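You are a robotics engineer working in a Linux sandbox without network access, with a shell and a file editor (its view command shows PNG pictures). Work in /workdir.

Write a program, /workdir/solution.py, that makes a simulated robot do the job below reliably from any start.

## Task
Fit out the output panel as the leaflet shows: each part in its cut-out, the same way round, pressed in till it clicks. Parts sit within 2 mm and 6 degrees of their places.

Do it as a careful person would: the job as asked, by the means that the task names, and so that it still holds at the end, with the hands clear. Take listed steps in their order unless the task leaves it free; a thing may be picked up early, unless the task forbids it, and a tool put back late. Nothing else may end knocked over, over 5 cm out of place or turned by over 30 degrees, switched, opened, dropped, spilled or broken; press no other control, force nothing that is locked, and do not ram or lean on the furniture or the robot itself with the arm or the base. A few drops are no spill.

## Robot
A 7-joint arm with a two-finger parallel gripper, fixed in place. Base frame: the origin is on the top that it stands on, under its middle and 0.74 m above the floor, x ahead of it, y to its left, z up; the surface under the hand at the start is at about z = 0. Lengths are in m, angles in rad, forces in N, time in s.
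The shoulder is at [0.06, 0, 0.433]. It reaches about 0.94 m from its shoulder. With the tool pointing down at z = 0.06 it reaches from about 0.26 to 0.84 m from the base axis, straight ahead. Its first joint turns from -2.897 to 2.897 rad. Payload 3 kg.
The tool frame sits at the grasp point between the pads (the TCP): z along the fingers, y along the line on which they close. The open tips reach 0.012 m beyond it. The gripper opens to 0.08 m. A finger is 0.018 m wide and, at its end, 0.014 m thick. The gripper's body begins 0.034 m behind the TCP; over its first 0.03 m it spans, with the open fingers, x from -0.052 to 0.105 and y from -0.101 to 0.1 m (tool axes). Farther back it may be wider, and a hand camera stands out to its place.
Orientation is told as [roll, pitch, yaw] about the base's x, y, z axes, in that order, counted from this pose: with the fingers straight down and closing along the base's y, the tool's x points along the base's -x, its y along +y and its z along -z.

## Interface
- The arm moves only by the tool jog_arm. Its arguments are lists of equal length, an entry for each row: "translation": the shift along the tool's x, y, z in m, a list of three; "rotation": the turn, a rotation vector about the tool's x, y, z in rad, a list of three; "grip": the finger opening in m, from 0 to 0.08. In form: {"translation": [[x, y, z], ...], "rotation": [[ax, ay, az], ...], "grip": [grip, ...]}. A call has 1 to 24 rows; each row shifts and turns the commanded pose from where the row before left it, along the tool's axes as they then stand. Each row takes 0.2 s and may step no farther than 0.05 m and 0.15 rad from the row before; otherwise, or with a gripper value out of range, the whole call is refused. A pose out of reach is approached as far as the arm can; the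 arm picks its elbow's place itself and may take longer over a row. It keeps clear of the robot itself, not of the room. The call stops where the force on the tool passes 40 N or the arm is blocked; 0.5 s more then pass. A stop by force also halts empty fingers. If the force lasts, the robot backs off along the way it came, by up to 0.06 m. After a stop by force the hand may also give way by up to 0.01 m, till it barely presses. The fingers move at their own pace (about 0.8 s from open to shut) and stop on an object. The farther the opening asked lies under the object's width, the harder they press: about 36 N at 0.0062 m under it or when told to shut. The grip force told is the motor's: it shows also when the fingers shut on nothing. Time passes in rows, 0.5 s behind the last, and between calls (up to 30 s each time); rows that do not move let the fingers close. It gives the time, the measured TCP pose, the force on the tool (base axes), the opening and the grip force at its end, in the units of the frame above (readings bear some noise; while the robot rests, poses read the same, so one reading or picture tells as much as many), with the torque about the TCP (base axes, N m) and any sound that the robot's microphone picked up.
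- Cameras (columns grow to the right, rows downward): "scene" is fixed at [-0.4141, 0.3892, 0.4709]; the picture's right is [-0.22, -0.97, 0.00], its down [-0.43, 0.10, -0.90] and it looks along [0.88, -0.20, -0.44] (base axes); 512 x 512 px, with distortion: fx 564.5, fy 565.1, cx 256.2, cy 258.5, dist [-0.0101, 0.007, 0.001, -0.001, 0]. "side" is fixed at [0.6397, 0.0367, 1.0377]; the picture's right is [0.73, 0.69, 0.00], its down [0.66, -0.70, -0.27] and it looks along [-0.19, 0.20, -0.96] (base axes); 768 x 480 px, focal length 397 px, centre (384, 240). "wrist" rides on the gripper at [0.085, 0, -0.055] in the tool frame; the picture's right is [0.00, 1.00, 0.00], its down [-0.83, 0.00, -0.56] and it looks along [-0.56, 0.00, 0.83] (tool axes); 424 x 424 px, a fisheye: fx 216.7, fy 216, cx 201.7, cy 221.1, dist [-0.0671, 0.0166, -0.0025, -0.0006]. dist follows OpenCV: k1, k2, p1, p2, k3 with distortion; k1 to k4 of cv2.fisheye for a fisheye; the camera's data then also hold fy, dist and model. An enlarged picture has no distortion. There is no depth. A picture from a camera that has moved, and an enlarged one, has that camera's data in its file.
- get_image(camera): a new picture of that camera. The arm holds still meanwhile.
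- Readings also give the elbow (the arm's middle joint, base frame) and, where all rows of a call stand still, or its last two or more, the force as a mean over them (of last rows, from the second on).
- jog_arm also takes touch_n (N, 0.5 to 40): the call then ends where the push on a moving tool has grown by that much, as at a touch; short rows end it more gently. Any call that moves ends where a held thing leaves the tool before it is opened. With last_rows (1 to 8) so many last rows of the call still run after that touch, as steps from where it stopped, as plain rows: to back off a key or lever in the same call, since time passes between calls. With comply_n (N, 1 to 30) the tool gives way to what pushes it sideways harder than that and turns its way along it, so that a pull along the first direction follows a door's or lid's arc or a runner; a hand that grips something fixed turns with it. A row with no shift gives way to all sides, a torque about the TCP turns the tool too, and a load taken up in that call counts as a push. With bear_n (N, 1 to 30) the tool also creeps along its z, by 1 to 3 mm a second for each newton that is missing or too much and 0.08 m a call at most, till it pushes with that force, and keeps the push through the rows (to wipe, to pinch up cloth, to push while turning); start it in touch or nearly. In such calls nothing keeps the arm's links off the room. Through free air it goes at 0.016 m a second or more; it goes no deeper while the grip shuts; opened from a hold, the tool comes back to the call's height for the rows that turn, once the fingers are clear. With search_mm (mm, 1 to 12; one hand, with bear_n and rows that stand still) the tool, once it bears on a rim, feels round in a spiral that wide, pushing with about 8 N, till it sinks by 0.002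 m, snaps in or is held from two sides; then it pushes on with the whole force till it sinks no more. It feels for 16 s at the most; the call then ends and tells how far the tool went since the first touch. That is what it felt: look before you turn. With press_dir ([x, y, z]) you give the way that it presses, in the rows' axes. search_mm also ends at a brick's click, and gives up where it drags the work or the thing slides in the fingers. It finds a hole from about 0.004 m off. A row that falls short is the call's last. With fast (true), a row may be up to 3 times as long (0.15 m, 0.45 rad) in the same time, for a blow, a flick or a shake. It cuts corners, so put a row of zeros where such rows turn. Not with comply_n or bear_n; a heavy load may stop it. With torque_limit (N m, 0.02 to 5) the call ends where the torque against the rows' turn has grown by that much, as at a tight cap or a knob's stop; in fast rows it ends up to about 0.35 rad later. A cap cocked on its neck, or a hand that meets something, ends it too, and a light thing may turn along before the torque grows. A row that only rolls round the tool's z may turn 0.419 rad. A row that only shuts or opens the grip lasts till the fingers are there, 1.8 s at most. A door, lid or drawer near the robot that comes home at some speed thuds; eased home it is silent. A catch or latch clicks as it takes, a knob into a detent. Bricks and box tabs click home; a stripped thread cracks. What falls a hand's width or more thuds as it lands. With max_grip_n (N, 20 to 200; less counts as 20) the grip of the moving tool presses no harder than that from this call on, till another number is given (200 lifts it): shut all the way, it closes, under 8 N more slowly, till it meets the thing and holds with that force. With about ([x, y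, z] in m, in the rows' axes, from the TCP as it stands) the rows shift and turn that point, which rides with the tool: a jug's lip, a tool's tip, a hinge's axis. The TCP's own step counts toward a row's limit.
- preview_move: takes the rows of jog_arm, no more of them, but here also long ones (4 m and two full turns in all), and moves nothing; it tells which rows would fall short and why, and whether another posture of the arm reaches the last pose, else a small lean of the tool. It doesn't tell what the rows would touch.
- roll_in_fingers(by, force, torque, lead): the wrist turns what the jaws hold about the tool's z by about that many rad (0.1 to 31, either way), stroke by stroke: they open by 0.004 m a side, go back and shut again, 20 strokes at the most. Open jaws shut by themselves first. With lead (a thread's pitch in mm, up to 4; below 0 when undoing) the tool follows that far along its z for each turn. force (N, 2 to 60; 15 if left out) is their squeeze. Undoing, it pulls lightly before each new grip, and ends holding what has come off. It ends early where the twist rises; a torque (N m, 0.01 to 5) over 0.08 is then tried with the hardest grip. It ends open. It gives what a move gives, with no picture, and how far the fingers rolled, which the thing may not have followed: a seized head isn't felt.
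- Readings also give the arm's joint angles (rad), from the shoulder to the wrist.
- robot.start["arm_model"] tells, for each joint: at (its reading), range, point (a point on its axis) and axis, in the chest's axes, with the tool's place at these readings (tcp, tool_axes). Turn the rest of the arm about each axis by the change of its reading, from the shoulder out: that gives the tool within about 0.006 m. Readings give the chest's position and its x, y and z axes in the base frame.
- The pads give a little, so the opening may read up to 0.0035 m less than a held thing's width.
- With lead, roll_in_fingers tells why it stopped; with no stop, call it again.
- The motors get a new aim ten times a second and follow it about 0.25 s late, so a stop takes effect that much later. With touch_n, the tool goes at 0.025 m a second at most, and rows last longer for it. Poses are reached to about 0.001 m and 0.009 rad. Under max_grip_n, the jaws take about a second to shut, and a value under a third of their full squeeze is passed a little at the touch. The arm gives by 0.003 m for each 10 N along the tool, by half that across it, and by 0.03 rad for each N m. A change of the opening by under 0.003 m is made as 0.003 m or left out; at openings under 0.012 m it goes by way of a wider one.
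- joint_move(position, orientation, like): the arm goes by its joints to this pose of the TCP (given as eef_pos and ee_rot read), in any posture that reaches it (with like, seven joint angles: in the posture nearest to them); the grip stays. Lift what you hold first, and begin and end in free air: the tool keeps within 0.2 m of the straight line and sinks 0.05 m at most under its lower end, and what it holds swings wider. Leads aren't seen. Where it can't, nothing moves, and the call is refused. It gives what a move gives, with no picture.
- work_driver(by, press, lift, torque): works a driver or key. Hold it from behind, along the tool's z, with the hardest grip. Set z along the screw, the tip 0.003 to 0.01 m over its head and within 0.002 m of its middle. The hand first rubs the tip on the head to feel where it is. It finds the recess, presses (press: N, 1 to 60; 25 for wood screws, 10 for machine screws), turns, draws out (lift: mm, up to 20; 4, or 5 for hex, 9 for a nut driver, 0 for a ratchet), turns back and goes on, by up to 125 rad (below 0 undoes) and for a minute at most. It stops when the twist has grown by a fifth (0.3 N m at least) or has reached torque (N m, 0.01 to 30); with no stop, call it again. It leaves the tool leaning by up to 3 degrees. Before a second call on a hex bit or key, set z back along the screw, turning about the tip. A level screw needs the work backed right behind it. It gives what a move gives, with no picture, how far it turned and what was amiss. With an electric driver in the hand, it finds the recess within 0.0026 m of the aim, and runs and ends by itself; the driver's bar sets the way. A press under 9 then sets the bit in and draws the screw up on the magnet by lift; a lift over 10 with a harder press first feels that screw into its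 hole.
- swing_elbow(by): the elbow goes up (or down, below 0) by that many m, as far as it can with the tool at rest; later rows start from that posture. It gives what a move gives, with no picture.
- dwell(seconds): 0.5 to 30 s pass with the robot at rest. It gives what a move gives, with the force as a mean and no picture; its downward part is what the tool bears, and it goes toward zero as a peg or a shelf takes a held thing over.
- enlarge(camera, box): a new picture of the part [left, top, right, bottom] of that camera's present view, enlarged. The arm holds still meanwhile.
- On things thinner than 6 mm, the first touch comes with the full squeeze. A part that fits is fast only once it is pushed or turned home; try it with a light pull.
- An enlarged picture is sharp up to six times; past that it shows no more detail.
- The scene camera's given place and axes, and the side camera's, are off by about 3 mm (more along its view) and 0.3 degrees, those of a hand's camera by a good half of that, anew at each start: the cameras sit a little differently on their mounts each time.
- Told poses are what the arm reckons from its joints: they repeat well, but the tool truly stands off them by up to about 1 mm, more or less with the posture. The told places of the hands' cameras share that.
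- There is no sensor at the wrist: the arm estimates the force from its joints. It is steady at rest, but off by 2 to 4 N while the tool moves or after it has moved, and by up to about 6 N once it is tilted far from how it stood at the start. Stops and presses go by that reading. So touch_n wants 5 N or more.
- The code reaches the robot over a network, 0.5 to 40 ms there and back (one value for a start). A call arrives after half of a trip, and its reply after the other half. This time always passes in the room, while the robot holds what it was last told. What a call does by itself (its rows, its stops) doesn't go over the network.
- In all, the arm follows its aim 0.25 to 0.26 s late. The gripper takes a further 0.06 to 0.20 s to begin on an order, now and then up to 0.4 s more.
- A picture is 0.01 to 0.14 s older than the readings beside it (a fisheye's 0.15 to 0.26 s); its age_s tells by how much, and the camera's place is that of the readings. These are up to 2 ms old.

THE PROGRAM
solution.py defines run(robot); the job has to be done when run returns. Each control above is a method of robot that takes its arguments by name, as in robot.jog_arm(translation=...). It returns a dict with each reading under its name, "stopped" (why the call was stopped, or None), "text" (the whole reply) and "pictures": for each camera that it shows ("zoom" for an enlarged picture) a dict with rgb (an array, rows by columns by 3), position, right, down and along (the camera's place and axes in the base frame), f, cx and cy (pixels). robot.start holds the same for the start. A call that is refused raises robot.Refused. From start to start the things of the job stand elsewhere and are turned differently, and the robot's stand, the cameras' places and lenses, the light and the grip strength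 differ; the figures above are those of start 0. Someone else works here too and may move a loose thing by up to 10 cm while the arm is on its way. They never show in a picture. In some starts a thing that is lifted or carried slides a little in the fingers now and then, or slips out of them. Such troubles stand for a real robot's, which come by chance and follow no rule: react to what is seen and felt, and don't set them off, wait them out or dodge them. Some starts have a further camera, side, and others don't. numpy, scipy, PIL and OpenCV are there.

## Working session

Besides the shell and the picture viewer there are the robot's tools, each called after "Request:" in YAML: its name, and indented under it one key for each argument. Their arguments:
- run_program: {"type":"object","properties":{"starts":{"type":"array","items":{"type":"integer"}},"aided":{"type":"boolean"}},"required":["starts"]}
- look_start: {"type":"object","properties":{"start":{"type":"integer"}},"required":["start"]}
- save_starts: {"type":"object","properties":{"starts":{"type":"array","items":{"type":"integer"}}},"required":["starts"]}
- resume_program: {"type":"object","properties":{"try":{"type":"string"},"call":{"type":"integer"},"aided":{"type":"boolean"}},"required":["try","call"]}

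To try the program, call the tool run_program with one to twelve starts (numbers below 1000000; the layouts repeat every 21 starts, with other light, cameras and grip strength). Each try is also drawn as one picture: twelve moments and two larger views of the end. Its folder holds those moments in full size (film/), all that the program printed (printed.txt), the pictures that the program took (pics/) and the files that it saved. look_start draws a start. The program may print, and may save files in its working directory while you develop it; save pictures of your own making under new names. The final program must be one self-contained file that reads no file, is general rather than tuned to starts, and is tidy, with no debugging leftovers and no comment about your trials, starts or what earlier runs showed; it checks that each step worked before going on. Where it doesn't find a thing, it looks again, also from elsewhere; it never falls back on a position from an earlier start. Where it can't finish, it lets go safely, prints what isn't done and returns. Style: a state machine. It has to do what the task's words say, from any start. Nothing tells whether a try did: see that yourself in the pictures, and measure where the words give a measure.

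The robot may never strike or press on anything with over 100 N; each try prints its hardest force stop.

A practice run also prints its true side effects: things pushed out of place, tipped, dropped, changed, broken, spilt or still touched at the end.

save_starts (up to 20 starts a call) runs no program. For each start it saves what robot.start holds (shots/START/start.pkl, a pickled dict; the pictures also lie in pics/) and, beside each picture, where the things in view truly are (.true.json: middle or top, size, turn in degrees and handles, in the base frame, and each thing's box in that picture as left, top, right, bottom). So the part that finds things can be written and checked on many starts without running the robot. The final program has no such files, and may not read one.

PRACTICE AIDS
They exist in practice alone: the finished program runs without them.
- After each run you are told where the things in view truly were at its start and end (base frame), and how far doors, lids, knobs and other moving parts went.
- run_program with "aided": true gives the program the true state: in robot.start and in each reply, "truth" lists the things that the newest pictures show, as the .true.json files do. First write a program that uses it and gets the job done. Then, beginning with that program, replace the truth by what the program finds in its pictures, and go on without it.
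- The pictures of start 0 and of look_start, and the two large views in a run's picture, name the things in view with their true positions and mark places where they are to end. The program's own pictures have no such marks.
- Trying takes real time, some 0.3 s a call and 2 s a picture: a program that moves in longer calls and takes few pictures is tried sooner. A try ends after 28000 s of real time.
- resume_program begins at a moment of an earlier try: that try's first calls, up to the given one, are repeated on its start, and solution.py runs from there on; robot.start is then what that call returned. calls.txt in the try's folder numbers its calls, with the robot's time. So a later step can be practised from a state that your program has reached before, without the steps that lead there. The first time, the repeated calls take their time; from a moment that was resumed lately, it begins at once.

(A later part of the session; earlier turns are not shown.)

```bash
cd /workdir && cat src/30_vision.py src/40_arm.py
```

```text
# ---------------------------------------------------------------------------------------------
# Pictures, and fitting shapes to their edges
# ---------------------------------------------------------------------------------------------

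class View:
    """A picture with the place of its camera; `mount` corrects the told place of the hand's."""

    def __init__(self, picture, mount=np.eye(4), opening=None):
        self.rgb = picture['rgb']
        axes = np.array([picture['right'], picture['down'], picture['along']], float).T
        self.told = make_pose(Rotation.from_matrix(axes).as_matrix(), picture['position'])
        self.pose = self.told @ mount
        self.focal = np.array([picture['f'], picture.get('fy', picture['f'])], float)
        self.middle = np.array([picture['cx'], picture['cy']]) - 0.5
        self.fisheye = picture['dist'] if picture.get('model') == 'fisheye' else None
        self.size = np.array(self.rgb.shape[1::-1])
        self.opening = opening
        self._tones = {}

    @property
    def eye(self):
        return self.pose[:3, 3]

    @property
    def tool(self):
        """Where the tool stood, for a picture of the hand's camera."""
        return self.told @ invert(CAMERA_IN_TOOL)

    def project(self, points):
        local = (points - self.eye) @ self.pose[:3, :3]
        if self.fisheye is None:
            plane = local[..., :2] / np.maximum(local[..., 2:], 1e-4)
        else:
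            angle = np.arctan2(length(local[..., :2]), local[..., 2])
            bent = angle * (1 + sum(k * angle ** (2 * i + 2) for i, k in enumerate(self.fisheye)))
            plane = unit(local[..., :2]) * bent[..., None]
        return plane * self.focal + self.middle

    def rays(self, pixels):
        plane = (pixels - self.middle) / self.focal
        return unit(np.c_[plane, np.ones(len(plane))] @ self.pose[:3, :3].T)

    def contains(self, pixels, border=0.0):
        return ((pixels >= border) & (pixels <= self.size - 1 - border)).all(-1)

    def tones(self, blur):
        """The picture smoothed, on a scale on which dark and light edges weigh alike."""
        if blur not in self._tones:
            smooth = cv2.GaussianBlur(self.rgb.astype(np.float32), (0, 0), blur)
            self._tones[blur] = np.log(smooth + 25)
        return self._tones[blur]


def sample(image, pixels):
    """Values of an image at pixels (any leading axes, two at the least)."""
    flat = pixels.reshape(len(pixels), -1, 2).astype(np.float32)
    values = cv2.remap(image, flat, None, cv2.INTER_LINEAR, borderMode=cv2.BORDER_REPLICATE)
    return values.reshape(pixels.shape[:-1] + image.shape[2:])


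@dataclass
class Matches:
    """Edge samples of a shape in one view, and where the picture has an edge across each."""
    view: View
    index: np.ndarray
    pixels: np.ndarray
    across: np.ndarray
    weight: np.ndarray
    scale: float

    def errors(self, points):
        """How far the points lie off the picture's edges, in m at their distance."""
        return np.sum((self.view.project(points) - self.pixels) * self.across, 1) * self.scale


def match_edges(view, shape, pose, reach, screens=()):
    """Looks for the picture's edges within `reach` of the shape's; `screens` may hide it."""
    index = shape.visible_samples(carry(invert(pose), view.eye))
    points = carry(pose, shape.samples[index])
    keep = view.contains(view.project(points), 3)
    for screen, place in screens:
        back = invert(place)
        keep[keep] = ~screen.hides(carry(back, view.eye), carry(back, points[keep]), 1.5 * MM)
    if keep.sum() < 4:
        return None
    index, points = index[keep], points[keep]
    pixels = view.project(points)
    along = unit(view.project(points + 0.1 * MM * shape.tangents[index] @ pose[:3, :3].T) - pixels)
    across = along[:, ::-1] * [1, -1]
    scale = float(np.mean((points - view.eye) @ view.pose[:3, 2]) / view.focal[0])
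    radius = max(reach / scale, 2.0)
    step = 1.0 if radius < 14 else 2.0
    offsets = np.arange(-np.ceil(radius / step) - 2, np.ceil(radius / step) + 3) * step
    grid = (pixels[:, None, None] + across[:, None, None] * offsets[:, None, None]
            + along[:, None, None] * np.array([-2.5, 0, 2.5])[:, None])
    profile = sample(view.tones(step), grid).mean(2)
    slope = length(profile[:, 2:] - profile[:, :-2])
    before, here, after = slope[:, :-2], slope[:, 1:-1], slope[:, 2:]
    offsets = offsets[2:-2]
    floor = max(0.02, 3 * float(np.percentile(slope, 25)))
    strength = np.clip((here - floor) / (here + 2 * floor), 0, 1) * ((here >= before) & (here > after))
    best = (strength * np.exp(-0.5 * (offsets / (0.7 * radius)) ** 2)).argmax(1)
    rows = np.arange(len(best))
    before, here, after = before[rows, best], here[rows, best], after[rows, best]
    fine = np.clip(0.5 * (before - after) / np.minimum(before - 2 * here + after, -1e-6), -0.5, 0.5)
    found = pixels + across * (offsets[best] + fine * step)[:, None]
    return Matches(view, index, found, across, strength[rows, best], scale)


def nudge(pose, step, pivot):
    """The pose shifted by step[:3] and turned by step[3:] about a point, in the outer frame."""
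    rotation = turn(step[3:])
    return make_pose(rotation, pivot + step[:3] - rotation @ pivot) @ pose


def robust_step(errors, count, weight, spread, stiffness, pull=0.0):
    """One reweighted Gauss-Newton step for a function of `count` small numbers."""
    base = errors(np.zeros(count))
    jacobian = np.array([(errors(e) - base) / 1e-5 for e in np.eye(count) * 1e-5]).T
    step = np.zeros(count)
    for _ in range(4):
        w = weight / (1 + ((base + jacobian @ step) / spread) ** 2) ** 2 / spread ** 2
        normal = jacobian.T @ (jacobian * w[:, None]) + np.diag(stiffness)
        step = -np.linalg.solve(normal, jacobian.T @ (w * base) + stiffness * pull)
    return step


def fit_edges(views, shape, pose, reaches, screens=lambda view: (), free=(1, 1, 1, 1, 1, 1)):
    """Refines a pose on the edges in the views; also tells the share of edges borne out."""
    stiffness = np.where(free, [1 / (2 * MM) ** 2] * 3 + [1 / 0.1 ** 2] * 3, 1e16)
    support = 0.0
    for reach in reaches:
        found = [m for m in (match_edges(v, shape, pose, reach, screens(v)) for v in views) if m]
        if not found:
            return pose, 0.0
        pivot = carry(pose, shape.corners.mean(0))
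        weight = np.concatenate([m.weight for m in found])

        def errors(step):
            moved = nudge(pose, step, pivot)
            return np.concatenate([m.errors(carry(moved, shape.samples[m.index])) for m in found])

        step = robust_step(errors, 6, weight, reach * 0.6, stiffness)
        support = float(np.mean(np.minimum(3 * weight, 1) * np.exp(-0.5 * (errors(step) / (0.5 * MM)) ** 2)))
        pose = nudge(pose, step, pivot)
    return pose, support
# ---------------------------------------------------------------------------------------------
# The arm: kinematics and bulk
# ---------------------------------------------------------------------------------------------

SHOULDER = np.array([0.06, 0, 0.433])
UPPER_ARM = np.array([0.0825, 0, 0.316])
FOREARM = np.array([-0.0825, 0, 0.384])
WRIST_TO_TOOL = np.array([-0.088, 0, 0.207])
JOINT_RANGE = np.array([[-2.862, 2.862], [-1.727, 1.727], [-2.862, 2.862], [0.105, 3.036],
                        [-2.862, 2.862], [-0.575, 3.124], [-3.647, 2.076]])
TOOL_DOWN = np.diag([-1.0, 1, -1])
CAMERA_IN_TOOL = make_pose(turn(-0.5983 * Y) @ turn(np.pi / 2 * Z), [0.085, 0, -0.055])
FULL_OPENING = 0.08


def about_y(angle):
    c, s, one, zero = np.cos(angle), np.sin(angle), np.ones_like(angle), np.zeros_like(angle)
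    return np.stack([c, zero, s, zero, one, zero, -s, zero, c], -1).reshape(np.shape(angle) + (3, 3))


def about_z(angle):
    c, s, one, zero = np.cos(angle), np.sin(angle), np.ones_like(angle), np.zeros_like(angle)
    return np.stack([c, -s, zero, s, c, zero, zero, zero, one], -1).reshape(np.shape(angle) + (3, 3))


def link_poses(joints):
    """Poses of the forearm (at the wrist), the wrist housing and the tool."""
    q = np.moveaxis(np.asarray(joints, float), -1, 0)
    upper = about_z(q[0]) @ about_y(q[1]) @ about_z(q[2])
    lower = upper @ about_y(q[3])
    wrist = SHOULDER + upper @ UPPER_ARM + lower @ FOREARM
    forearm = lower @ about_z(q[4])
    housing = forearm @ about_y(q[5])
    tool = make_pose(housing @ about_z(q[6]), wrist + housing @ WRIST_TO_TOOL)
    return make_pose(forearm, wrist), make_pose(housing, wrist), tool


def tool_pose(joints):
    return link_poses(joints)[2]


def postures(tools, margin=0.08, spare=3 * MM):
    """All postures (n x m x 7) for n tool poses, over a sweep of the last joint; NaN where none.

    The joints keep `margin` from their stops, and the arm stays `spare` short of full stretch.
    """
    rotation, position = tools[:, None, :3, :3], tools[:, None, :3, 3]
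    to_shoulder = ((SHOULDER - position)[..., None, :] @ rotation)[..., 0, :]
    sweep = np.r_[np.arange(-12, 13) * 0.1, np.arange(1.4, 4.95, 0.2)]
    q7 = -np.arctan2(to_shoulder[..., 1], to_shoulder[..., 0]) + sweep
    q7 = (q7 - JOINT_RANGE[6].mean() + np.pi) % (2 * np.pi) - np.pi + JOINT_RANGE[6].mean()
    housing = rotation @ about_z(-q7)
    back = ((SHOULDER - position)[..., None, :] @ housing)[..., 0, :] + WRIST_TO_TOOL
    a, b = length(UPPER_ARM), length(FOREARM)
    span = np.where(length(back) < a + b - spare, length(back), np.nan)
    with np.errstate(invalid='ignore'):
        q4 = np.arccos((span ** 2 - a * a - b * b) / (2 * a * b)) + angle_between(UPPER_ARM, FOREARM)
        seen = -about_y(-q4) @ UPPER_ARM - FOREARM
        lean = np.arcsin(-back[..., 1] / seen[..., 0])
    found = []
    for q5 in (lean, np.where(lean > 0, np.pi, -np.pi) - lean):
        q6 = np.arctan2(np.cos(q5) * seen[..., 0], seen[..., 2]) - np.arctan2(back[..., 0], back[..., 2])
        q6 = (q6 + np.pi / 2) % (2 * np.pi) - np.pi / 2
        upper = housing @ about_y(-q6) @ about_z(-q5) @ about_y(-q4)
        sign = np.where(upper[..., 2, 0] > 0, -1.0, 1.0)
        q1 = np.arctan2(sign * upper[..., 1, 2], sign * upper[..., 0, 2])
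        q2 = sign * np.arccos(np.clip(upper[..., 2, 2], -1, 1))
        q3 = np.arctan2(sign * upper[..., 2, 1], -sign * upper[..., 2, 0])
        found.append(np.stack([q1, q2, q3, q4, q5, q6, q7], -1))
    found = np.concatenate(found, 1)
    inside = ((found > JOINT_RANGE[:, 0] + margin) & (found < JOINT_RANGE[:, 1] - margin)).all(-1)
    return np.where(inside[..., None], found, np.nan)


def awkwardness(joints):
    """How far a posture is from elbow up with every joint well inside its range."""
    room = np.minimum(joints - JOINT_RANGE[:, 0], JOINT_RANGE[:, 1] - joints)
    return (0.6 * joints[..., 2] ** 2 + 0.15 * joints[..., 4] ** 2
            + 3 * np.sum(np.maximum(0.4 - room, 0) ** 2, -1))


@dataclass
class Boxes:
    """Oriented boxes: poses (... x k x 4 x 4) and half sizes (k x 3)."""
    poses: np.ndarray
    halves: np.ndarray

    @staticmethod
    def of(*ranges):
        """Boxes along the axes, each from its three ranges in mm."""
        ranges = np.array(ranges, float) * MM
        return Boxes(shift(ranges.mean(2)), np.abs(ranges[..., 1] - ranges[..., 0]) / 2)

    @staticmethod
    def join(items):
        return Boxes(np.concatenate([b.poses for b in items], -3), np.vstack([b.halves for b in items]))

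    def at(self, pose):
        return Boxes(pose[..., None, :, :] @ self.poses, self.halves)

    def grown(self, by):
        return Boxes(self.poses, self.halves + by)


def clearance(movers, fixed, cap=0.03):
    """For each of n sets of moving boxes, its least gap to the fixed ones (up to `cap`)."""
    back = invert(fixed.poses)
    middles = np.einsum('fij,nkj->nkfi', back[:, :3], movers.poses[..., :, 3])
    outside = length(np.maximum(np.abs(middles) - fixed.halves, 0))
    n, k, f = np.nonzero(outside < length(movers.halves)[:, None] + cap)
    axes, offset = back[f, :3, :3] @ movers.poses[n, k, :3, :3], middles[n, k, f]
    a, b, size = fixed.halves[f], movers.halves[k], np.abs(axes)
    gap = np.maximum(
        length(np.maximum(np.abs(offset) - a - np.einsum('pij,pj->pi', size, b), 0)),
        length(np.maximum(np.abs(np.einsum('pij,pi->pj', axes, offset)) - b
                          - np.einsum('pij,pi->pj', size, a), 0)))
    gap[gap == 0] = -1
    depth = np.maximum((np.abs(offset) - a - np.einsum('pij,pj->pi', size, b)).max(1),
                       (np.abs(np.einsum('pij,pi->pj', axes, offset)) - b
                        - np.einsum('pij,pi->pj', size, a)).max(1))
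    gap = np.maximum(gap, depth)
    near = np.flatnonzero(gap < cap)
    axes, size, offset, a, b = axes[near], size[near], offset[near], a[near], b[near]
    for i in range(3):
        i1, i2 = (i + 1) % 3, (i + 2) % 3
        reach = (a[:, i1, None] * size[:, i2] + a[:, i2, None] * size[:, i1]
                 + np.roll(b, -1, 1) * np.roll(size[:, i], -2, 1)
                 + np.roll(b, -2, 1) * np.roll(size[:, i], -1, 1))
        apart = np.abs(offset[:, i2, None] * axes[:, i1] - offset[:, i1, None] * axes[:, i2])
        norm = np.sqrt(np.maximum(1 - axes[:, i] ** 2, 0))
        crossed = np.where(norm > 0.02, (apart - reach) / np.maximum(norm, 0.02), -1)
        gap[near] = np.maximum(gap[near], crossed.max(1))
    least = np.full(len(movers.poses), cap)
    np.minimum.at(least, n, gap)
    return least


def finger_boxes(opening):
    """Both fingers at an opening, in the tool's frame."""
    g = opening / MM / 2
    parts = [((-6.5, 6.5), (g, g + 14), (0, 12)), ((-9, 9), (g, g + 14), (-7, 9.5)),
             ((-9.5, 9.5), (g + 5, g + 21), (-16, -7)), ((-10.5, 10.5), (g + 10, g + 26), (-34, -16))]
    return Boxes.of(*parts, *[(x, (-y[1], -y[0]), z) for x, y, z in parts])


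HAND_BOXES = Boxes.join([
    Boxes.of(((-20, 20), (-104, 104), (-104, -34)),       # body
             ((-53, -20), (-17, 17), (-94, -43)),         # box at the back
             ((-46, 46), (-46, 46), (-156, -98)),         # flange
             ((-27, 27), (-112, 112), (-146, -98)),       # grip and cable
             ((20, 90), (-6, 6), (-104, -72))),           # camera stalk
    Boxes.of(((-14, 14), (-14, 14), (-27, 1))).at(CAMERA_IN_TOOL)])
HOUSING_BOXES = Boxes.of(((-132, -44), (-46, 46), (-82, 51)), ((-60, 48), (-56, 56), (-50, 50)))
FOREARM_BOXES = Boxes.of(((-50, 50), (20, 130), (-170, 52)), ((-58, 58), (-58, 110), (-400, -170)))
STAND_BOXES = Boxes.of(((-200, 150), (-130, 220), (69, 100)),         # plate
                       ((-115, 115), (-115, 115), (0, 70)),           # pedestal
                       ((-100, 133), (-90, 90), (100, 240)),          # foot of the arm
                       ((-10, 130), (-70, 70), (240, 360)),           # first link
                       ((-205, -115), (125, 215), (100, 1200)))       # post


def arm_boxes(joints):
    forearm, housing, _ = link_poses(joints)
    return Boxes.join([FOREARM_BOXES.at(forearm), HOUSING_BOXES.at(housing)])
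```

```bash
cd /workdir && cat dev/fitfix.py dev/fitparts.py dev/x2.py dev/xlib.py dev/show.py dev/ortho.py
```

```text
import sys,pickle; sys.path.insert(0,'/workdir/dev')
from show import mont
for f in ('00_head','10_geometry','30_vision'): exec(open(f'/workdir/src/{f}.py').read())
from scipy.optimize import least_squares
a,b=0.5633,0.8262
CAMERA_IN_TOOL=make_pose(Rotation.from_matrix(np.array([[0,1,0],[-b,0,-a],[-a,0,b]]).T).as_matrix(),[0.085,0,-0.055])
P=dict(o1x=-90,o2x=-32,oy=-2,ow=40.6,mx=36,my=22,mw=45.6,md=26.6,rx=98,ry=20,rw=22.6,rd=28.6,ux=36,uy=-26,uw=31.6,ud=17.6,bx=80,by=-27,bd=16.6,lx=109,ly=-27,ld=13.6,th=2,
 fw=278,fd=132,fz=45,pz=12,tz=22,lx0=-288,lx1=-208,ly1=85,rx0=190,rx1=322,ry1=90,
 p1x=-248,p1y=45,p1w=42,pmx=227,pmy=55,pmw=47,pmd=28,pux=227,puy=-5,puw=33,pud=19,pbx=227,pby=-60,pbw=18,plx=293,ply=-45,plw=15)
def build(p):
    g=type('o',(),p)
    holes=[rectangle(g.ow,g.ow,48,g.o1x,g.oy),rectangle(g.ow,g.ow,48,g.o2x,g.oy),rectangle(g.mw,g.md,48,g.mx,g.my),rectangle(g.rw,g.rd,48,g.rx,g.ry),rectangle(g.uw,g.ud,48,g.ux,g.uy),circle(g.bd,48,g.bx,g.by),circle(g.ld,48,g.lx,g.ly)]
    pk=[rectangle(g.p1w,g.p1w,g.tz,g.p1x,g.p1y),rectangle(g.pmw,g.pmd,g.tz,g.pmx,g.pmy),rectangle(g.puw,g.pud,g.tz,g.pux,g.puy),rectangle(g.pbw,g.pbw,g.tz,g.pbx,g.pby),rectangle(g.plw,g.plw,g.tz,g.plx,g.ply)]
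    bl=[box_block(0,(-340,340),(-120,120),(0,g.pz)),box_block(1,(-g.fw/2,g.fw/2),(-g.fd/2,g.fd/2),(g.pz,g.fz)),box_block(1,(g.lx0,g.lx1),(-g.ly1,g.ly1),(g.pz,g.tz)),box_block(1,(g.rx0,g.rx1),(-g.ry1,g.ry1),(g.pz,g.tz))]
    pan=Edges.loop(rectangle(256,108,48),Z,unit(np.cross(np.roll(rectangle(256,108,48),-1,0)-rectangle(256,108,48),Z)),False)
    return Shape(bl,edges=[x.edges for x in bl]+[pan]+[Edges.opening(h,g.th*MM) for h in holes]+[Edges.loop(h,Z,unit(np.cross(Z,np.roll(h,-1,0)-h)),True) for h in pk],spacing=1.9*MM)
def pts(sh,sh0): 
    e=sh.edges; return e.start[sh0.sample_edge]+(e.end-e.start)[sh0.sample_edge]*sh0.sample_share[:,None]
def draw(v,sh,pose,screens=()):
    im=v.rgb.copy(); idx=sh.visible_samples(carry(invert(pose),v.eye)); 
    for u in v.project(carry(pose,sh.samples[idx])):
        if v.contains(u): im[int(round(u[1])),int(round(u[0]))]=(255,255,0)
    return im
if __name__=='__main__':
  sets=[]
  for fs,c,yaw in ((['004_start4','005_start4'],(0.491,-0.081),-45),(['005_start16'],(0.421,-0.081),-45),(['005_start10'],(0.455,0.29),0)):
    L=[p for f in fs for p in pickle.load(open(f'runs/{f}/log.pkl','rb')) if p['tag'][0] in('panel','trayL','trayR') and p['f']>330]
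    keys={}
    V=[View(p) for p in L]
    for v in V: v.key=keys.setdefault(tuple(np.round(v.eye*50)),len(keys))
    sets.append(dict(V=V,pose=make_pose(turn(Z*yaw*DEG),[*c,0]),mount=np.eye(4),per=[np.eye(4) for k in keys]))
  names=list(P)
  for it,reach in enumerate((4,3,2,1,1,0.6,0.6,0.5)):
    sh0=build(P); M=[]
    for s in sets:
        for v in s['V']: v.pose=v.told@s['mount']@s['per'][v.key]
        s['M']=[m for m in (match_edges(v,sh0,s['pose'],reach*MM) for v in s['V']) if m]
    nper=[len(s['per']) for s in sets]
    n=len(names)+sum(12+6*k for k in nper)
    def unpack(x):
        p={k:P[k]+x[i]*1e3 for i,k in enumerate(names)}; o=len(names); out=[]
        for s in sets:
            pose=nudge(s['pose'],x[o:o+6],s['pose'][:3,3]); mount=s['mount']@make_pose(turn(x[o+9:o+12]),x[o+6:o+9]); o+=12
            per=[]
            for q in s['per']: per.append(q@make_pose(turn(x[o+3:o+6]),x[o:o+3])); o+=6
            out.append((pose,mount,per))
        return p,out
    def errors(x):
        p,out=unpack(x); S=pts(build(p),sh0) if np.any(x[:len(names)]) else sh0.samples; e=[]
        for s,(pose,mount,per) in zip(sets,out):
            for m in s['M']:
                m.view.pose=m.view.told@mount@per[m.view.key]; e.append(m.errors(carry(pose,S[m.index])))
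        return np.concatenate(e)
    w=np.concatenate([m.weight*min(1,(0.25*MM/m.scale)**2) for s in sets for m in s['M']])*0.1
    st=[1/(1*MM)**2 if it>1 else 1e12]*len(names); pull=[0]*len(names)
    vec=lambda q:list(q[:3,3])+list(turn_vector(q[:3,:3]))
    for s in sets:
        st+=[1e4]*3+[1e4]*3+[1/(2*MM)**2]*3+[1/0.004**2]*3; pull+=[0]*6+vec(s['mount'])
        for q in s['per']: st+=[1/(0.3*MM)**2]*3+[1/0.001**2]*3; pull+=vec(q)
    x=robust_step(errors,n,w,reach*0.5*MM,np.array(st),np.array(pull))
    e=errors(x); P,out=unpack(x)
    for s,o in zip(sets,out): s['pose'],s['mount'],s['per']=o
    print(reach,np.median(np.abs(e[w>0.02]))*1e3)
  print({k:round(float(v),2) for k,v in P.items()})
  np.set_printoptions(suppress=True,precision=2,linewidth=150)
  for s in sets:
    print('pose',np.array(vec(s['pose']))*1e3,'mount',np.array(vec(s['mount']))*1e3); print(np.std([np.array(vec(q))*1e3 for q in s['per']],0))
  pickle.dump([(s['pose'],s['mount']) for s in sets],open('dev/cal.pkl','wb'))
  s=sets[0]; V=[v for v in s['V']]
  mont([draw(v,build(P),s['pose']) for v in V[::max(1,len(V)//12)][:12]],4)
import sys,pickle; sys.path.insert(0,'/workdir/dev')
from fitfix import *
import fitfix
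BLACK,WHITE,RED,BLUE,GREEN,METAL,SLOT=range(7)
PP={'mains outlet':dict(bw=40,bh=25,ci=1.5,ch=3,fw=46,h=28,e=0.5,sy=9,sw=3.2,sl=9,px=11,py=-7,pd=6.4,pw=3.4,pl=8.4,lw=39),
'volt meter':dict(bw=45,bd=26,bh=23,ci=1.5,ch=3,fw=50,fd=31,h=26,e=0.5,dw=42,dd=20),
'charging module':dict(bw=31,bd=17,bh=27,ci=1.5,ch=3,fw=36,fd=22,h=30,e=0.5,px=7.5,pw=14,pd=6.5),
'rocker switch':dict(bw=22,bd=28,bh=24,ci=1.5,ch=3,fw=26,fd=32,fh=26.5,e=0.5,rw=19,rd=24,h0=33,h1=29,h2=28.5,iy=7,iw=1.6,il=6),
'reset breaker':dict(bw=16,bh=28,ci=1.5,ch=3,fw=22,fh=32,e=0.7,kw=9,h=39,ke=0.7),
'pilot lamp':dict(bw=13,bh=24,ci=1.5,ch=3,fw=17,fh=26.5,e=0.5,kw=13.5,k1=30,kw2=11,k2=32.5,kw3=6,h=34)}
def model(name,p):
    g=type('o',(),p); 
    if name in('reset breaker','pilot lamp'):
        bl=[Block(BLACK,circle(g.bw-2*g.ci,0),circle(g.bw,g.ch),circle(g.bw,g.bh))]
        col=METAL if name=='reset breaker' else GREEN
        bl.append(Block(col,circle(g.fw-2*g.e,g.bh),circle(g.fw,g.bh+g.e),circle(g.fw,g.fh-g.e),circle(g.fw-2*g.e,g.fh)))
        if name=='reset breaker': bl.append(Block(BLACK,circle(g.kw,g.fh),circle(g.kw,g.h-g.ke),circle(g.kw-2*g.ke,g.h)))
        else: bl.append(Block(GREEN,circle(g.kw,g.fh),circle(g.kw-0.05,g.k1),circle(g.kw2,g.k2),circle(g.kw3,g.h)))
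        return Shape(bl,spacing=1.2*MM)
    bd=p.get('bd',g.bw); fd=p.get('fd',g.fw); fh=p.get('fh',p.get('h'))
    col={'mains outlet':WHITE,'charging module':BLUE}.get(name,BLACK)
    bl=[Block(BLACK,rectangle(g.bw-2*g.ci,bd-2*g.ci,0),rectangle(g.bw,bd,g.ch),rectangle(g.bw,bd,g.bh)),
        Block(col,rectangle(g.fw-2*g.e,fd-2*g.e,g.bh),rectangle(g.fw,fd,g.bh+g.e),rectangle(g.fw,fd,fh-g.e),rectangle(g.fw-2*g.e,fd-2*g.e,fh))]
    marks=[]
    if name=='mains outlet': marks=[(SLOT,rectangle(g.sw,g.sl,fh,0,g.sy))]+[(SLOT,circle(g.pd,fh,s*g.px,g.py,12)) for s in(-1,1)]
    if name=='volt meter': marks=[(RED,rectangle(g.dw,g.dd,fh))]
    if name=='charging module': marks=[(SLOT,rectangle(g.pw,g.pd,fh,s*g.px,0)) for s in(-1,1)]
    if name=='rocker switch':
        bl+=[Block(RED,rectangle(g.rw,g.rd/2,fh,0,-g.rd/4),rectangle(g.rw,g.rd/2,[g.h0,g.h0,g.h1,g.h1],0,-g.rd/4)),Block(RED,rectangle(g.rw,g.rd/2,fh,0,g.rd/4),rectangle(g.rw,g.rd/2,[g.h1,g.h1,g.h2,g.h2],0,g.rd/4))]
        marks=[(WHITE,rectangle(g.iw,g.il,(g.h1+g.h2)/2,0,g.iy))]
    return Shape(bl,marks,spacing=1.2*MM)
FIX=build({**fitfix.P,'pz':14,'fw':280})
if __name__=='__main__':
  cal=dict(zip((4,16,10),pickle.load(open('dev/cal.pkl','rb'))))
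  obs=[]
  for s in (4,16,10):
    L=pickle.load(open(f'runs/005_start{s}/log.pkl','rb')); pal,mount=cal[s]
    for name in PP:
        ps=[p for p in L if p['tag'][0]==name]
        if not ps: continue
        V=[View(p,mount) for p in ps]
        ts=[t for t in ps[0]['truth'] if t['name']==name]
        t=min(ts,key=lambda t:length(V[0].project(np.array(t['centre']))-212))
        sh=model(name,PP[name]); mid=np.array([0,0,sh.corners[:,2].max()/2]); c=np.array(t['centre'])+[0,0,pal[2,3]]
        maps=[]
        for v in V:
            im=cv2.GaussianBlur(v.rgb.astype(np.float32),(0,0),2); r,g,b=im.transpose(2,0,1); mx=im.max(2); mn=im.min(2)
            f=lambda m:m.astype(np.float32)*2-1
            maps.append({BLACK:f((mx<(85 if s==10 else 62))&(mx<1.22*mn)),SLOT:f(mx<80),WHITE:f(mn>130),RED:f(r>1.35*b)*f((r<1.35*b)|(r>1.6*g)),BLUE:f(b>1.6*r),GREEN:f(g>1.5*b),METAL:f(mx<1.2*mn)})
        best=[]
        rng=np.random.default_rng(0)
        for a in np.arange(0,360,12) if t['tilt'] not in(0,180) else [0]:
          for bq in np.arange(0,360,(90 if t['tilt'] not in (0,180) else 6)) if name not in('reset breaker','pilot lamp') else [0]:
            R=turn(Z*a*DEG)@turn(X*t['tilt']*DEG)@turn(Z*bq*DEG); pose=make_pose(R,c-R@mid); sc=0
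            for v,mp in zip(V,maps):
                px=np.mgrid[4:424:9,4:424:9].reshape(2,-1).T; back=invert(pose)
                d,m,_=sh.cast(carry(back,v.eye),v.rays(px)@back[:3,:3].T)
                for k in mp: sc+=mp[k][px[m==k,1],px[m==k,0]].sum()*(3 if k!=BLACK else 1)
            best.append((sc,pose))
        best.sort(key=lambda x:-x[0])
        res=[fit_edges(V,sh,p,np.array([3,2,2,1.5,1,1,0.7])*MM,lambda v:[(FIX,pal)]) for _,p in best[:4]]
        pose,sup=max(res,key=lambda r:r[1]); print(s,name,round(sup,2),np.round((carry(pose,mid)-c)*1e3,1),round(angle_between(pose[:3,2],Z)/DEG,1),t['tilt'])
        obs.append(dict(s=s,name=name,V=V,pose=pose,pal=pal))
  for name in PP:
    O=[o for o in obs if o['name']==name]; P=dict(PP[name]); names=list(P); P0=dict(P)
    for reach in (1.2,1,0.8,0.6,0.5,0.4,0.4):
        sh0=model(name,P)
        for o in O: o['M']=[m for m in (match_edges(v,sh0,o['pose'],reach*MM,[(FIX,o['pal'])]) for v in o['V']) if m]
        def unpack(x): return {k:P[k]+x[i]*1e3 for i,k in enumerate(names)},[nudge(o['pose'],x[len(names)+6*j:][:6],o['pose'][:3,3]) for j,o in enumerate(O)]
        def errors(x):
            p,poses=unpack(x); S=pts(model(name,p),sh0)
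            return np.concatenate([m.errors(carry(q,S[m.index])) for o,q in zip(O,poses) for m in o['M']])
        w=np.concatenate([m.weight for o in O for m in o['M']])*0.3
        x=robust_step(errors,len(names)+6*len(O),w,reach*0.5*MM,np.array([1/(0.7*MM)**2]*len(names)+([1e5]*3+[1e2]*3)*len(O)),np.array([(P[k]-P0[k])*MM for k in names]+[0]*6*len(O)))
        e=errors(x); P,poses=unpack(x)
        for o,q in zip(O,poses): o['pose']=q
    print(name,round(np.median(np.abs(e[w>0.05]))*1e3,3),{k:round(float(v),2) for k,v in P.items()}); PP[name]=P
  gm=lambda im:(255*(im/255.)**0.6).astype(np.uint8)
  sel=[(o,v) for o in obs for v in o['V'][1:2]]
  mont([gm(draw(v,model(o['name'],PP[o['name']]),o['pose'])) for o,v in sel],5,sc=0.9)
  pickle.dump([(o['s'],o['name'],o['pose']) for o in obs],open('dev/poses.pkl','wb'))
import sys,pickle,time; sys.path.insert(0,'/workdir/dev')
for f in ('00_head','10_geometry','40_arm','30_vision'): exec(open(f'/workdir/src/{f}.py').read())
np.set_printoptions(suppress=True,precision=4,linewidth=150)
LOG=open('log.txt','w',buffering=1)
def log(*a): print(*a,file=LOG)
class A:
    def __init__(s,robot):
        s.robot=robot; s.take(robot.start); s.aim=s.pose; s.g=0.08; s.pics=[]; s.fish=View(robot.start['pictures']['wrist'])
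    def take(s,r):
        s.r=r; s.pose=make_pose(Rotation.from_euler('xyz',r['ee_rot']).as_matrix()@TOOL_DOWN,r['eef_pos']); s.q=np.array(r['joint angles'])
    def rep(s,tag):
        r=s.r; extra={k:v for k,v in r.items() if k not in('text','pictures','truth','time_s','eef_pos','ee_rot','wrist_force','wrist_torque','opening','grasp_force','joint angles','elbow','chest position','chest axes',"joints allow a turn about the tool's z of") and v is not None}
        log(tag,r['time_s'],r['eef_pos'],'err',np.round((s.pose[:3,3]-s.aim[:3,3])*1e3,1),np.round(turn_vector(s.pose[:3,:3]@s.aim[:3,:3].T),3),'F',r['wrist_force'],'op',r['opening'],r['grasp_force'],extra)
    def line(s,G,g=None,step=0.04,hold=0,**kw):
        if g is not None: s.g=g
        d,a=pose_gap(s.aim,G); n=int(max(1,np.ceil(d/step),np.ceil(a/0.14))); rv=turn_vector(s.aim[:3,:3].T@G[:3,:3])/n
        T=[((s.aim[:3,:3]@turn(rv*i)).T@(G[:3,3]-s.aim[:3,3])/n).tolist() for i in range(n)]+[[0,0,0]]*hold; Q=[rv.tolist()]*n+[[0,0,0]]*hold
        for i in range(0,len(T),24):
            s.take(s.robot.jog_arm(translation=T[i:i+24],rotation=Q[i:i+24],grip=[s.g]*len(T[i:i+24]),**kw))
            if s.r['stopped']: break
        s.aim=G; s.rep('line')
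        if s.r['stopped'] or 'bear_n' in kw: s.aim=s.pose
    def swing(s,G,like=None):
        if like is None:
            Q=postures(G[None])[0]; c=awkwardness(Q)+0.05*np.sum((Q-s.q)**2,1); like=Q[np.nanargmin(c)]
        t=time.time(); q0=s.q
        try: s.take(s.robot.joint_move(position=G[:3,3].tolist(),orientation=Rotation.from_matrix(G[:3,:3]@TOOL_DOWN).as_euler('xyz').tolist(),like=like.tolist()))
        except s.robot.Refused as e: log('REFUSED',e); return False
        s.aim=G; s.rep('swing'); log('    real',round(time.time()-t,2),'maxdq',np.abs(like-q0).max().round(2),'like',like,'got-like',s.q-like); return True
    def settle(s,t=0.5): s.take(s.robot.dwell(seconds=t))
    def look(s,P,rad,tag=None):
        f=s.fish; f.pose=s.pose@CAMERA_IN_TOOL; u=f.project(np.array(P)); h=max(20,rad/length(P-f.eye)*f.focal[0])
        r=s.robot.enlarge(camera='wrist',box=[int(x) for x in np.clip([u[0]-h,u[1]-h,u[0]+h,u[1]+h],0,424)]); p=r['pictures']['zoom']; p['tag']=tag; p['reading']={k:v for k,v in s.r.items() if k!='pictures'}; p['truth']=r.get('truth'); s.pics.append(p); pickle.dump(s.pics,open('log.pkl','wb')); return p
def down(yaw,p,pitch=0): return make_pose(turn(Z*yaw*DEG)@TOOL_DOWN@turn(Y*pitch*DEG),p)
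import numpy as np, cv2, pickle, time
from scipy.spatial.transform import Rotation as Rot
R0=np.diag([-1.,1,-1])
def rz(a): return Rot.from_euler('z',a).as_matrix()
def ry(a): return Rot.from_euler('y',a).as_matrix()
def rx(a): return Rot.from_euler('x',a).as_matrix()
def pose(r): return np.array(r['eef_pos']), Rot.from_euler('xyz',r['ee_rot']).as_matrix()@R0
def camR(p): 
    R=np.array([p['right'],p['down'],p['along']]).T
    u,_,v=np.linalg.svd(R); return u@v
def project(p,X):
    c=(np.atleast_2d(X)-p['position'])@camR(p)
    if p.get('model')=='fisheye':
        r=np.hypot(c[:,0],c[:,1]); t=np.arctan2(r,c[:,2]); k=p['dist']
        d=t*(1+k[0]*t**2+k[1]*t**4+k[2]*t**6+k[3]*t**8)/np.maximum(r,1e-9)
        return np.c_[p['f']*c[:,0]*d+p['cx'],p['fy']*c[:,1]*d+p['cy']]
    return np.c_[p['f']*c[:,0]/c[:,2]+p['cx'],p['f']*c[:,1]/c[:,2]+p['cy']]
def ray(p,uv):
    uv=np.atleast_2d(uv).astype(float)
    d=np.c_[(uv[:,0]-p['cx'])/p['f'],(uv[:,1]-p['cy'])/p['f'],np.ones(len(uv))]
    return d@camR(p).T
CAMP=np.array([0.085,0,-0.055]); a=0.5633; b=0.8262
CAMR=np.array([[0,1,0],[-b,0,-a],[-a,0,b]]).T
class B:
    def __init__(s,robot):
        s.robot=robot; s.r=robot.start; s.g=0.08; s.log=[]; s.cp,s.cR=pose(s.r); s.fish=robot.start['pictures']['wrist']
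    def rows(s,p,R,p0=None,Ra=None,step=0.04):
        if p0 is None: p0,Ra=s.cp,s.cR
        rv=Rot.from_matrix(Ra.T@R).as_rotvec()
        n=int(max(1,np.ceil(np.linalg.norm(p-p0)/step),np.ceil(np.linalg.norm(rv)/0.14)))
        T=[];Q=[]
        for i in range(n):
            T.append((Ra.T@((p-p0)/n)).tolist());Q.append((rv/n).tolist());Ra=Ra@Rot.from_rotvec(rv/n).as_matrix()
        return T,Q
    def go(s,p,R,g=None,step=0.04,**kw):
        if g is not None: s.g=g
        p=np.array(p,float)
        s.cp,s.cR=pose(s.r)
        T,Q=s.rows(p,R,step=step)
        for i in range(0,len(T),24):
            s.r=s.robot.jog_arm(translation=T[i:i+24],rotation=Q[i:i+24],grip=[s.g]*len(T[i:i+24]),**kw)
            if s.r['stopped']: print('STOP',s.r['stopped']); break
        s.cp,s.cR=p,R
        q,Rq=pose(s.r)
        print('go',np.round(p,4),'err mm',np.round((q-p)*1e3,1),np.round(Rot.from_matrix(Rq@R.T).as_rotvec(),3),s.r['wrist_force'],s.r['joint angles'])
    def settle(s,t=0.5): s.r=s.robot.dwell(seconds=t)
    def zoom(s,cam,box,tag=None):
        r=s.robot.enlarge(camera=cam,box=[int(round(x)) for x in box])
        p=r['pictures']['zoom']; p['tag']=tag; p['cam']=cam; p['reading']={k:v for k,v in s.r.items() if k not in('pictures',)}; p['truth']=r.get('truth')
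        s.log.append(p); return p
    def wrist(s):
        p,R=pose(s.r); Rc=R@CAMR
        f=dict(s.fish); f.update(position=p+R@CAMP,right=Rc[:,0],down=Rc[:,1],along=Rc[:,2]); return f
    def look(s,X,rad,tag=None,cam='wrist'):
        f=s.wrist() if cam=='wrist' else s.robot.start['pictures'][cam]
        H,W=f['rgb'].shape[:2]
        u=project(f,X)[0]; h=max(rad/np.linalg.norm(X-f['position'])*f['f'],20)
        return s.zoom(cam,[max(0,u[0]-h),max(0,u[1]-h),min(W,u[0]+h),min(H,u[1]+h)],tag)
    def save(s): pickle.dump(s.log,open('log.pkl','wb'))
import sys,cv2,numpy as np,pickle
def mont(ims,n,out='/workdir/v/m.png',sc=1,labels=None):
    o=[]
    for i,im in enumerate(ims):
        im=np.ascontiguousarray(im[:,:,::-1]) if im.ndim==3 else cv2.cvtColor(im,cv2.COLOR_GRAY2BGR)
        if sc!=1: im=cv2.resize(im,None,fx=sc,fy=sc,interpolation=cv2.INTER_AREA if sc<1 else cv2.INTER_CUBIC)
        if labels is not None: cv2.putText(im,str(labels[i]),(3,14),0,0.5,(0,255,255),1)
        o.append(im)
    h=max(i.shape[0] for i in o); w=max(i.shape[1] for i in o)
    o=[cv2.copyMakeBorder(i,0,h-i.shape[0],0,w-i.shape[1],0) for i in o]
    while len(o)%n: o.append(np.zeros_like(o[0]))
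    cv2.imwrite(out,np.vstack([np.hstack(o[i:i+n]) for i in range(0,len(o),n)]))
if __name__=='__main__':
    L=pickle.load(open(sys.argv[1],'rb')); idx=eval(sys.argv[2])
    mont([L[i]['rgb'] for i in idx],int(sys.argv[3]),sc=float(sys.argv[4]) if len(sys.argv)>4 else 1,labels=[f"{i} {L[i].get('tag')}" for i in idx])
import sys; sys.path.insert(0,'/workdir/dev')
from xlib import *
from show import mont
def ortho(p,T,xr,yr,z,res,grid=None):
    R,c=T
    xs=np.arange(xr[0],xr[1],res); ys=np.arange(yr[1],yr[0],-res)
    X,Y=np.meshgrid(xs,ys); P=np.c_[X.ravel(),Y.ravel(),np.full(X.size,z)]@R.T+c
    if p.get('model')=='radial':
        q=(P-p['position'])@camR(p); uv,_=cv2.projectPoints(q,np.zeros(3),np.zeros(3),np.array([[p['f'],0,p['cx']],[0,p['fy'],p['cy']],[0,0,1]]),p['dist']); uv=uv[:,0]
    else: uv=project(p,P)
    uv=uv-0.5
    im=cv2.remap(p['rgb'],uv[:,0].reshape(X.shape).astype(np.float32),uv[:,1].reshape(X.shape).astype(np.float32),cv2.INTER_LINEAR)
    if grid:
        for x in np.arange(np.ceil(xr[0]/grid)*grid,xr[1],grid):
            u=int(round((x-xr[0])/res)); im[:,u:u+1]=im[:,u:u+1]//2+np.array([127,127,0],np.uint8); cv2.putText(im,f'{x*1e3:.0f}',(u+2,10),0,0.35,(255,255,0),1)
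        for y in np.arange(np.ceil(yr[0]/grid)*grid,yr[1],grid):
            v=int(round((yr[1]-y)/res)); im[v:v+1]=im[v:v+1]//2+np.array([127,127,0],np.uint8); cv2.putText(im,f'{y*1e3:.0f}',(2,v-2),0,0.35,(255,255,0),1)
    return im
if __name__=='__main__':
    L=pickle.load(open('runs/004_start4/log.pkl','rb'))
    T=(rz(np.radians(-45)),np.array([0.491,-0.081,0]))
    a=ortho(L[0],T,(-0.15,0.15),(-0.075,0.075),0.048,0.0002,0.02)
    b=ortho(L[24],T,(0.13,0.36),(-0.13,0.13),0.022,0.0004,0.02)
    c=ortho(L[45],T,(-0.36,-0.13),(-0.13,0.13),0.022,0.0004,0.02)
    bc=np.hstack([c,b]); bc=cv2.copyMakeBorder(bc,0,0,0,a.shape[1]-bc.shape[1],0)
    mont([np.vstack([a,bc])],1)
```

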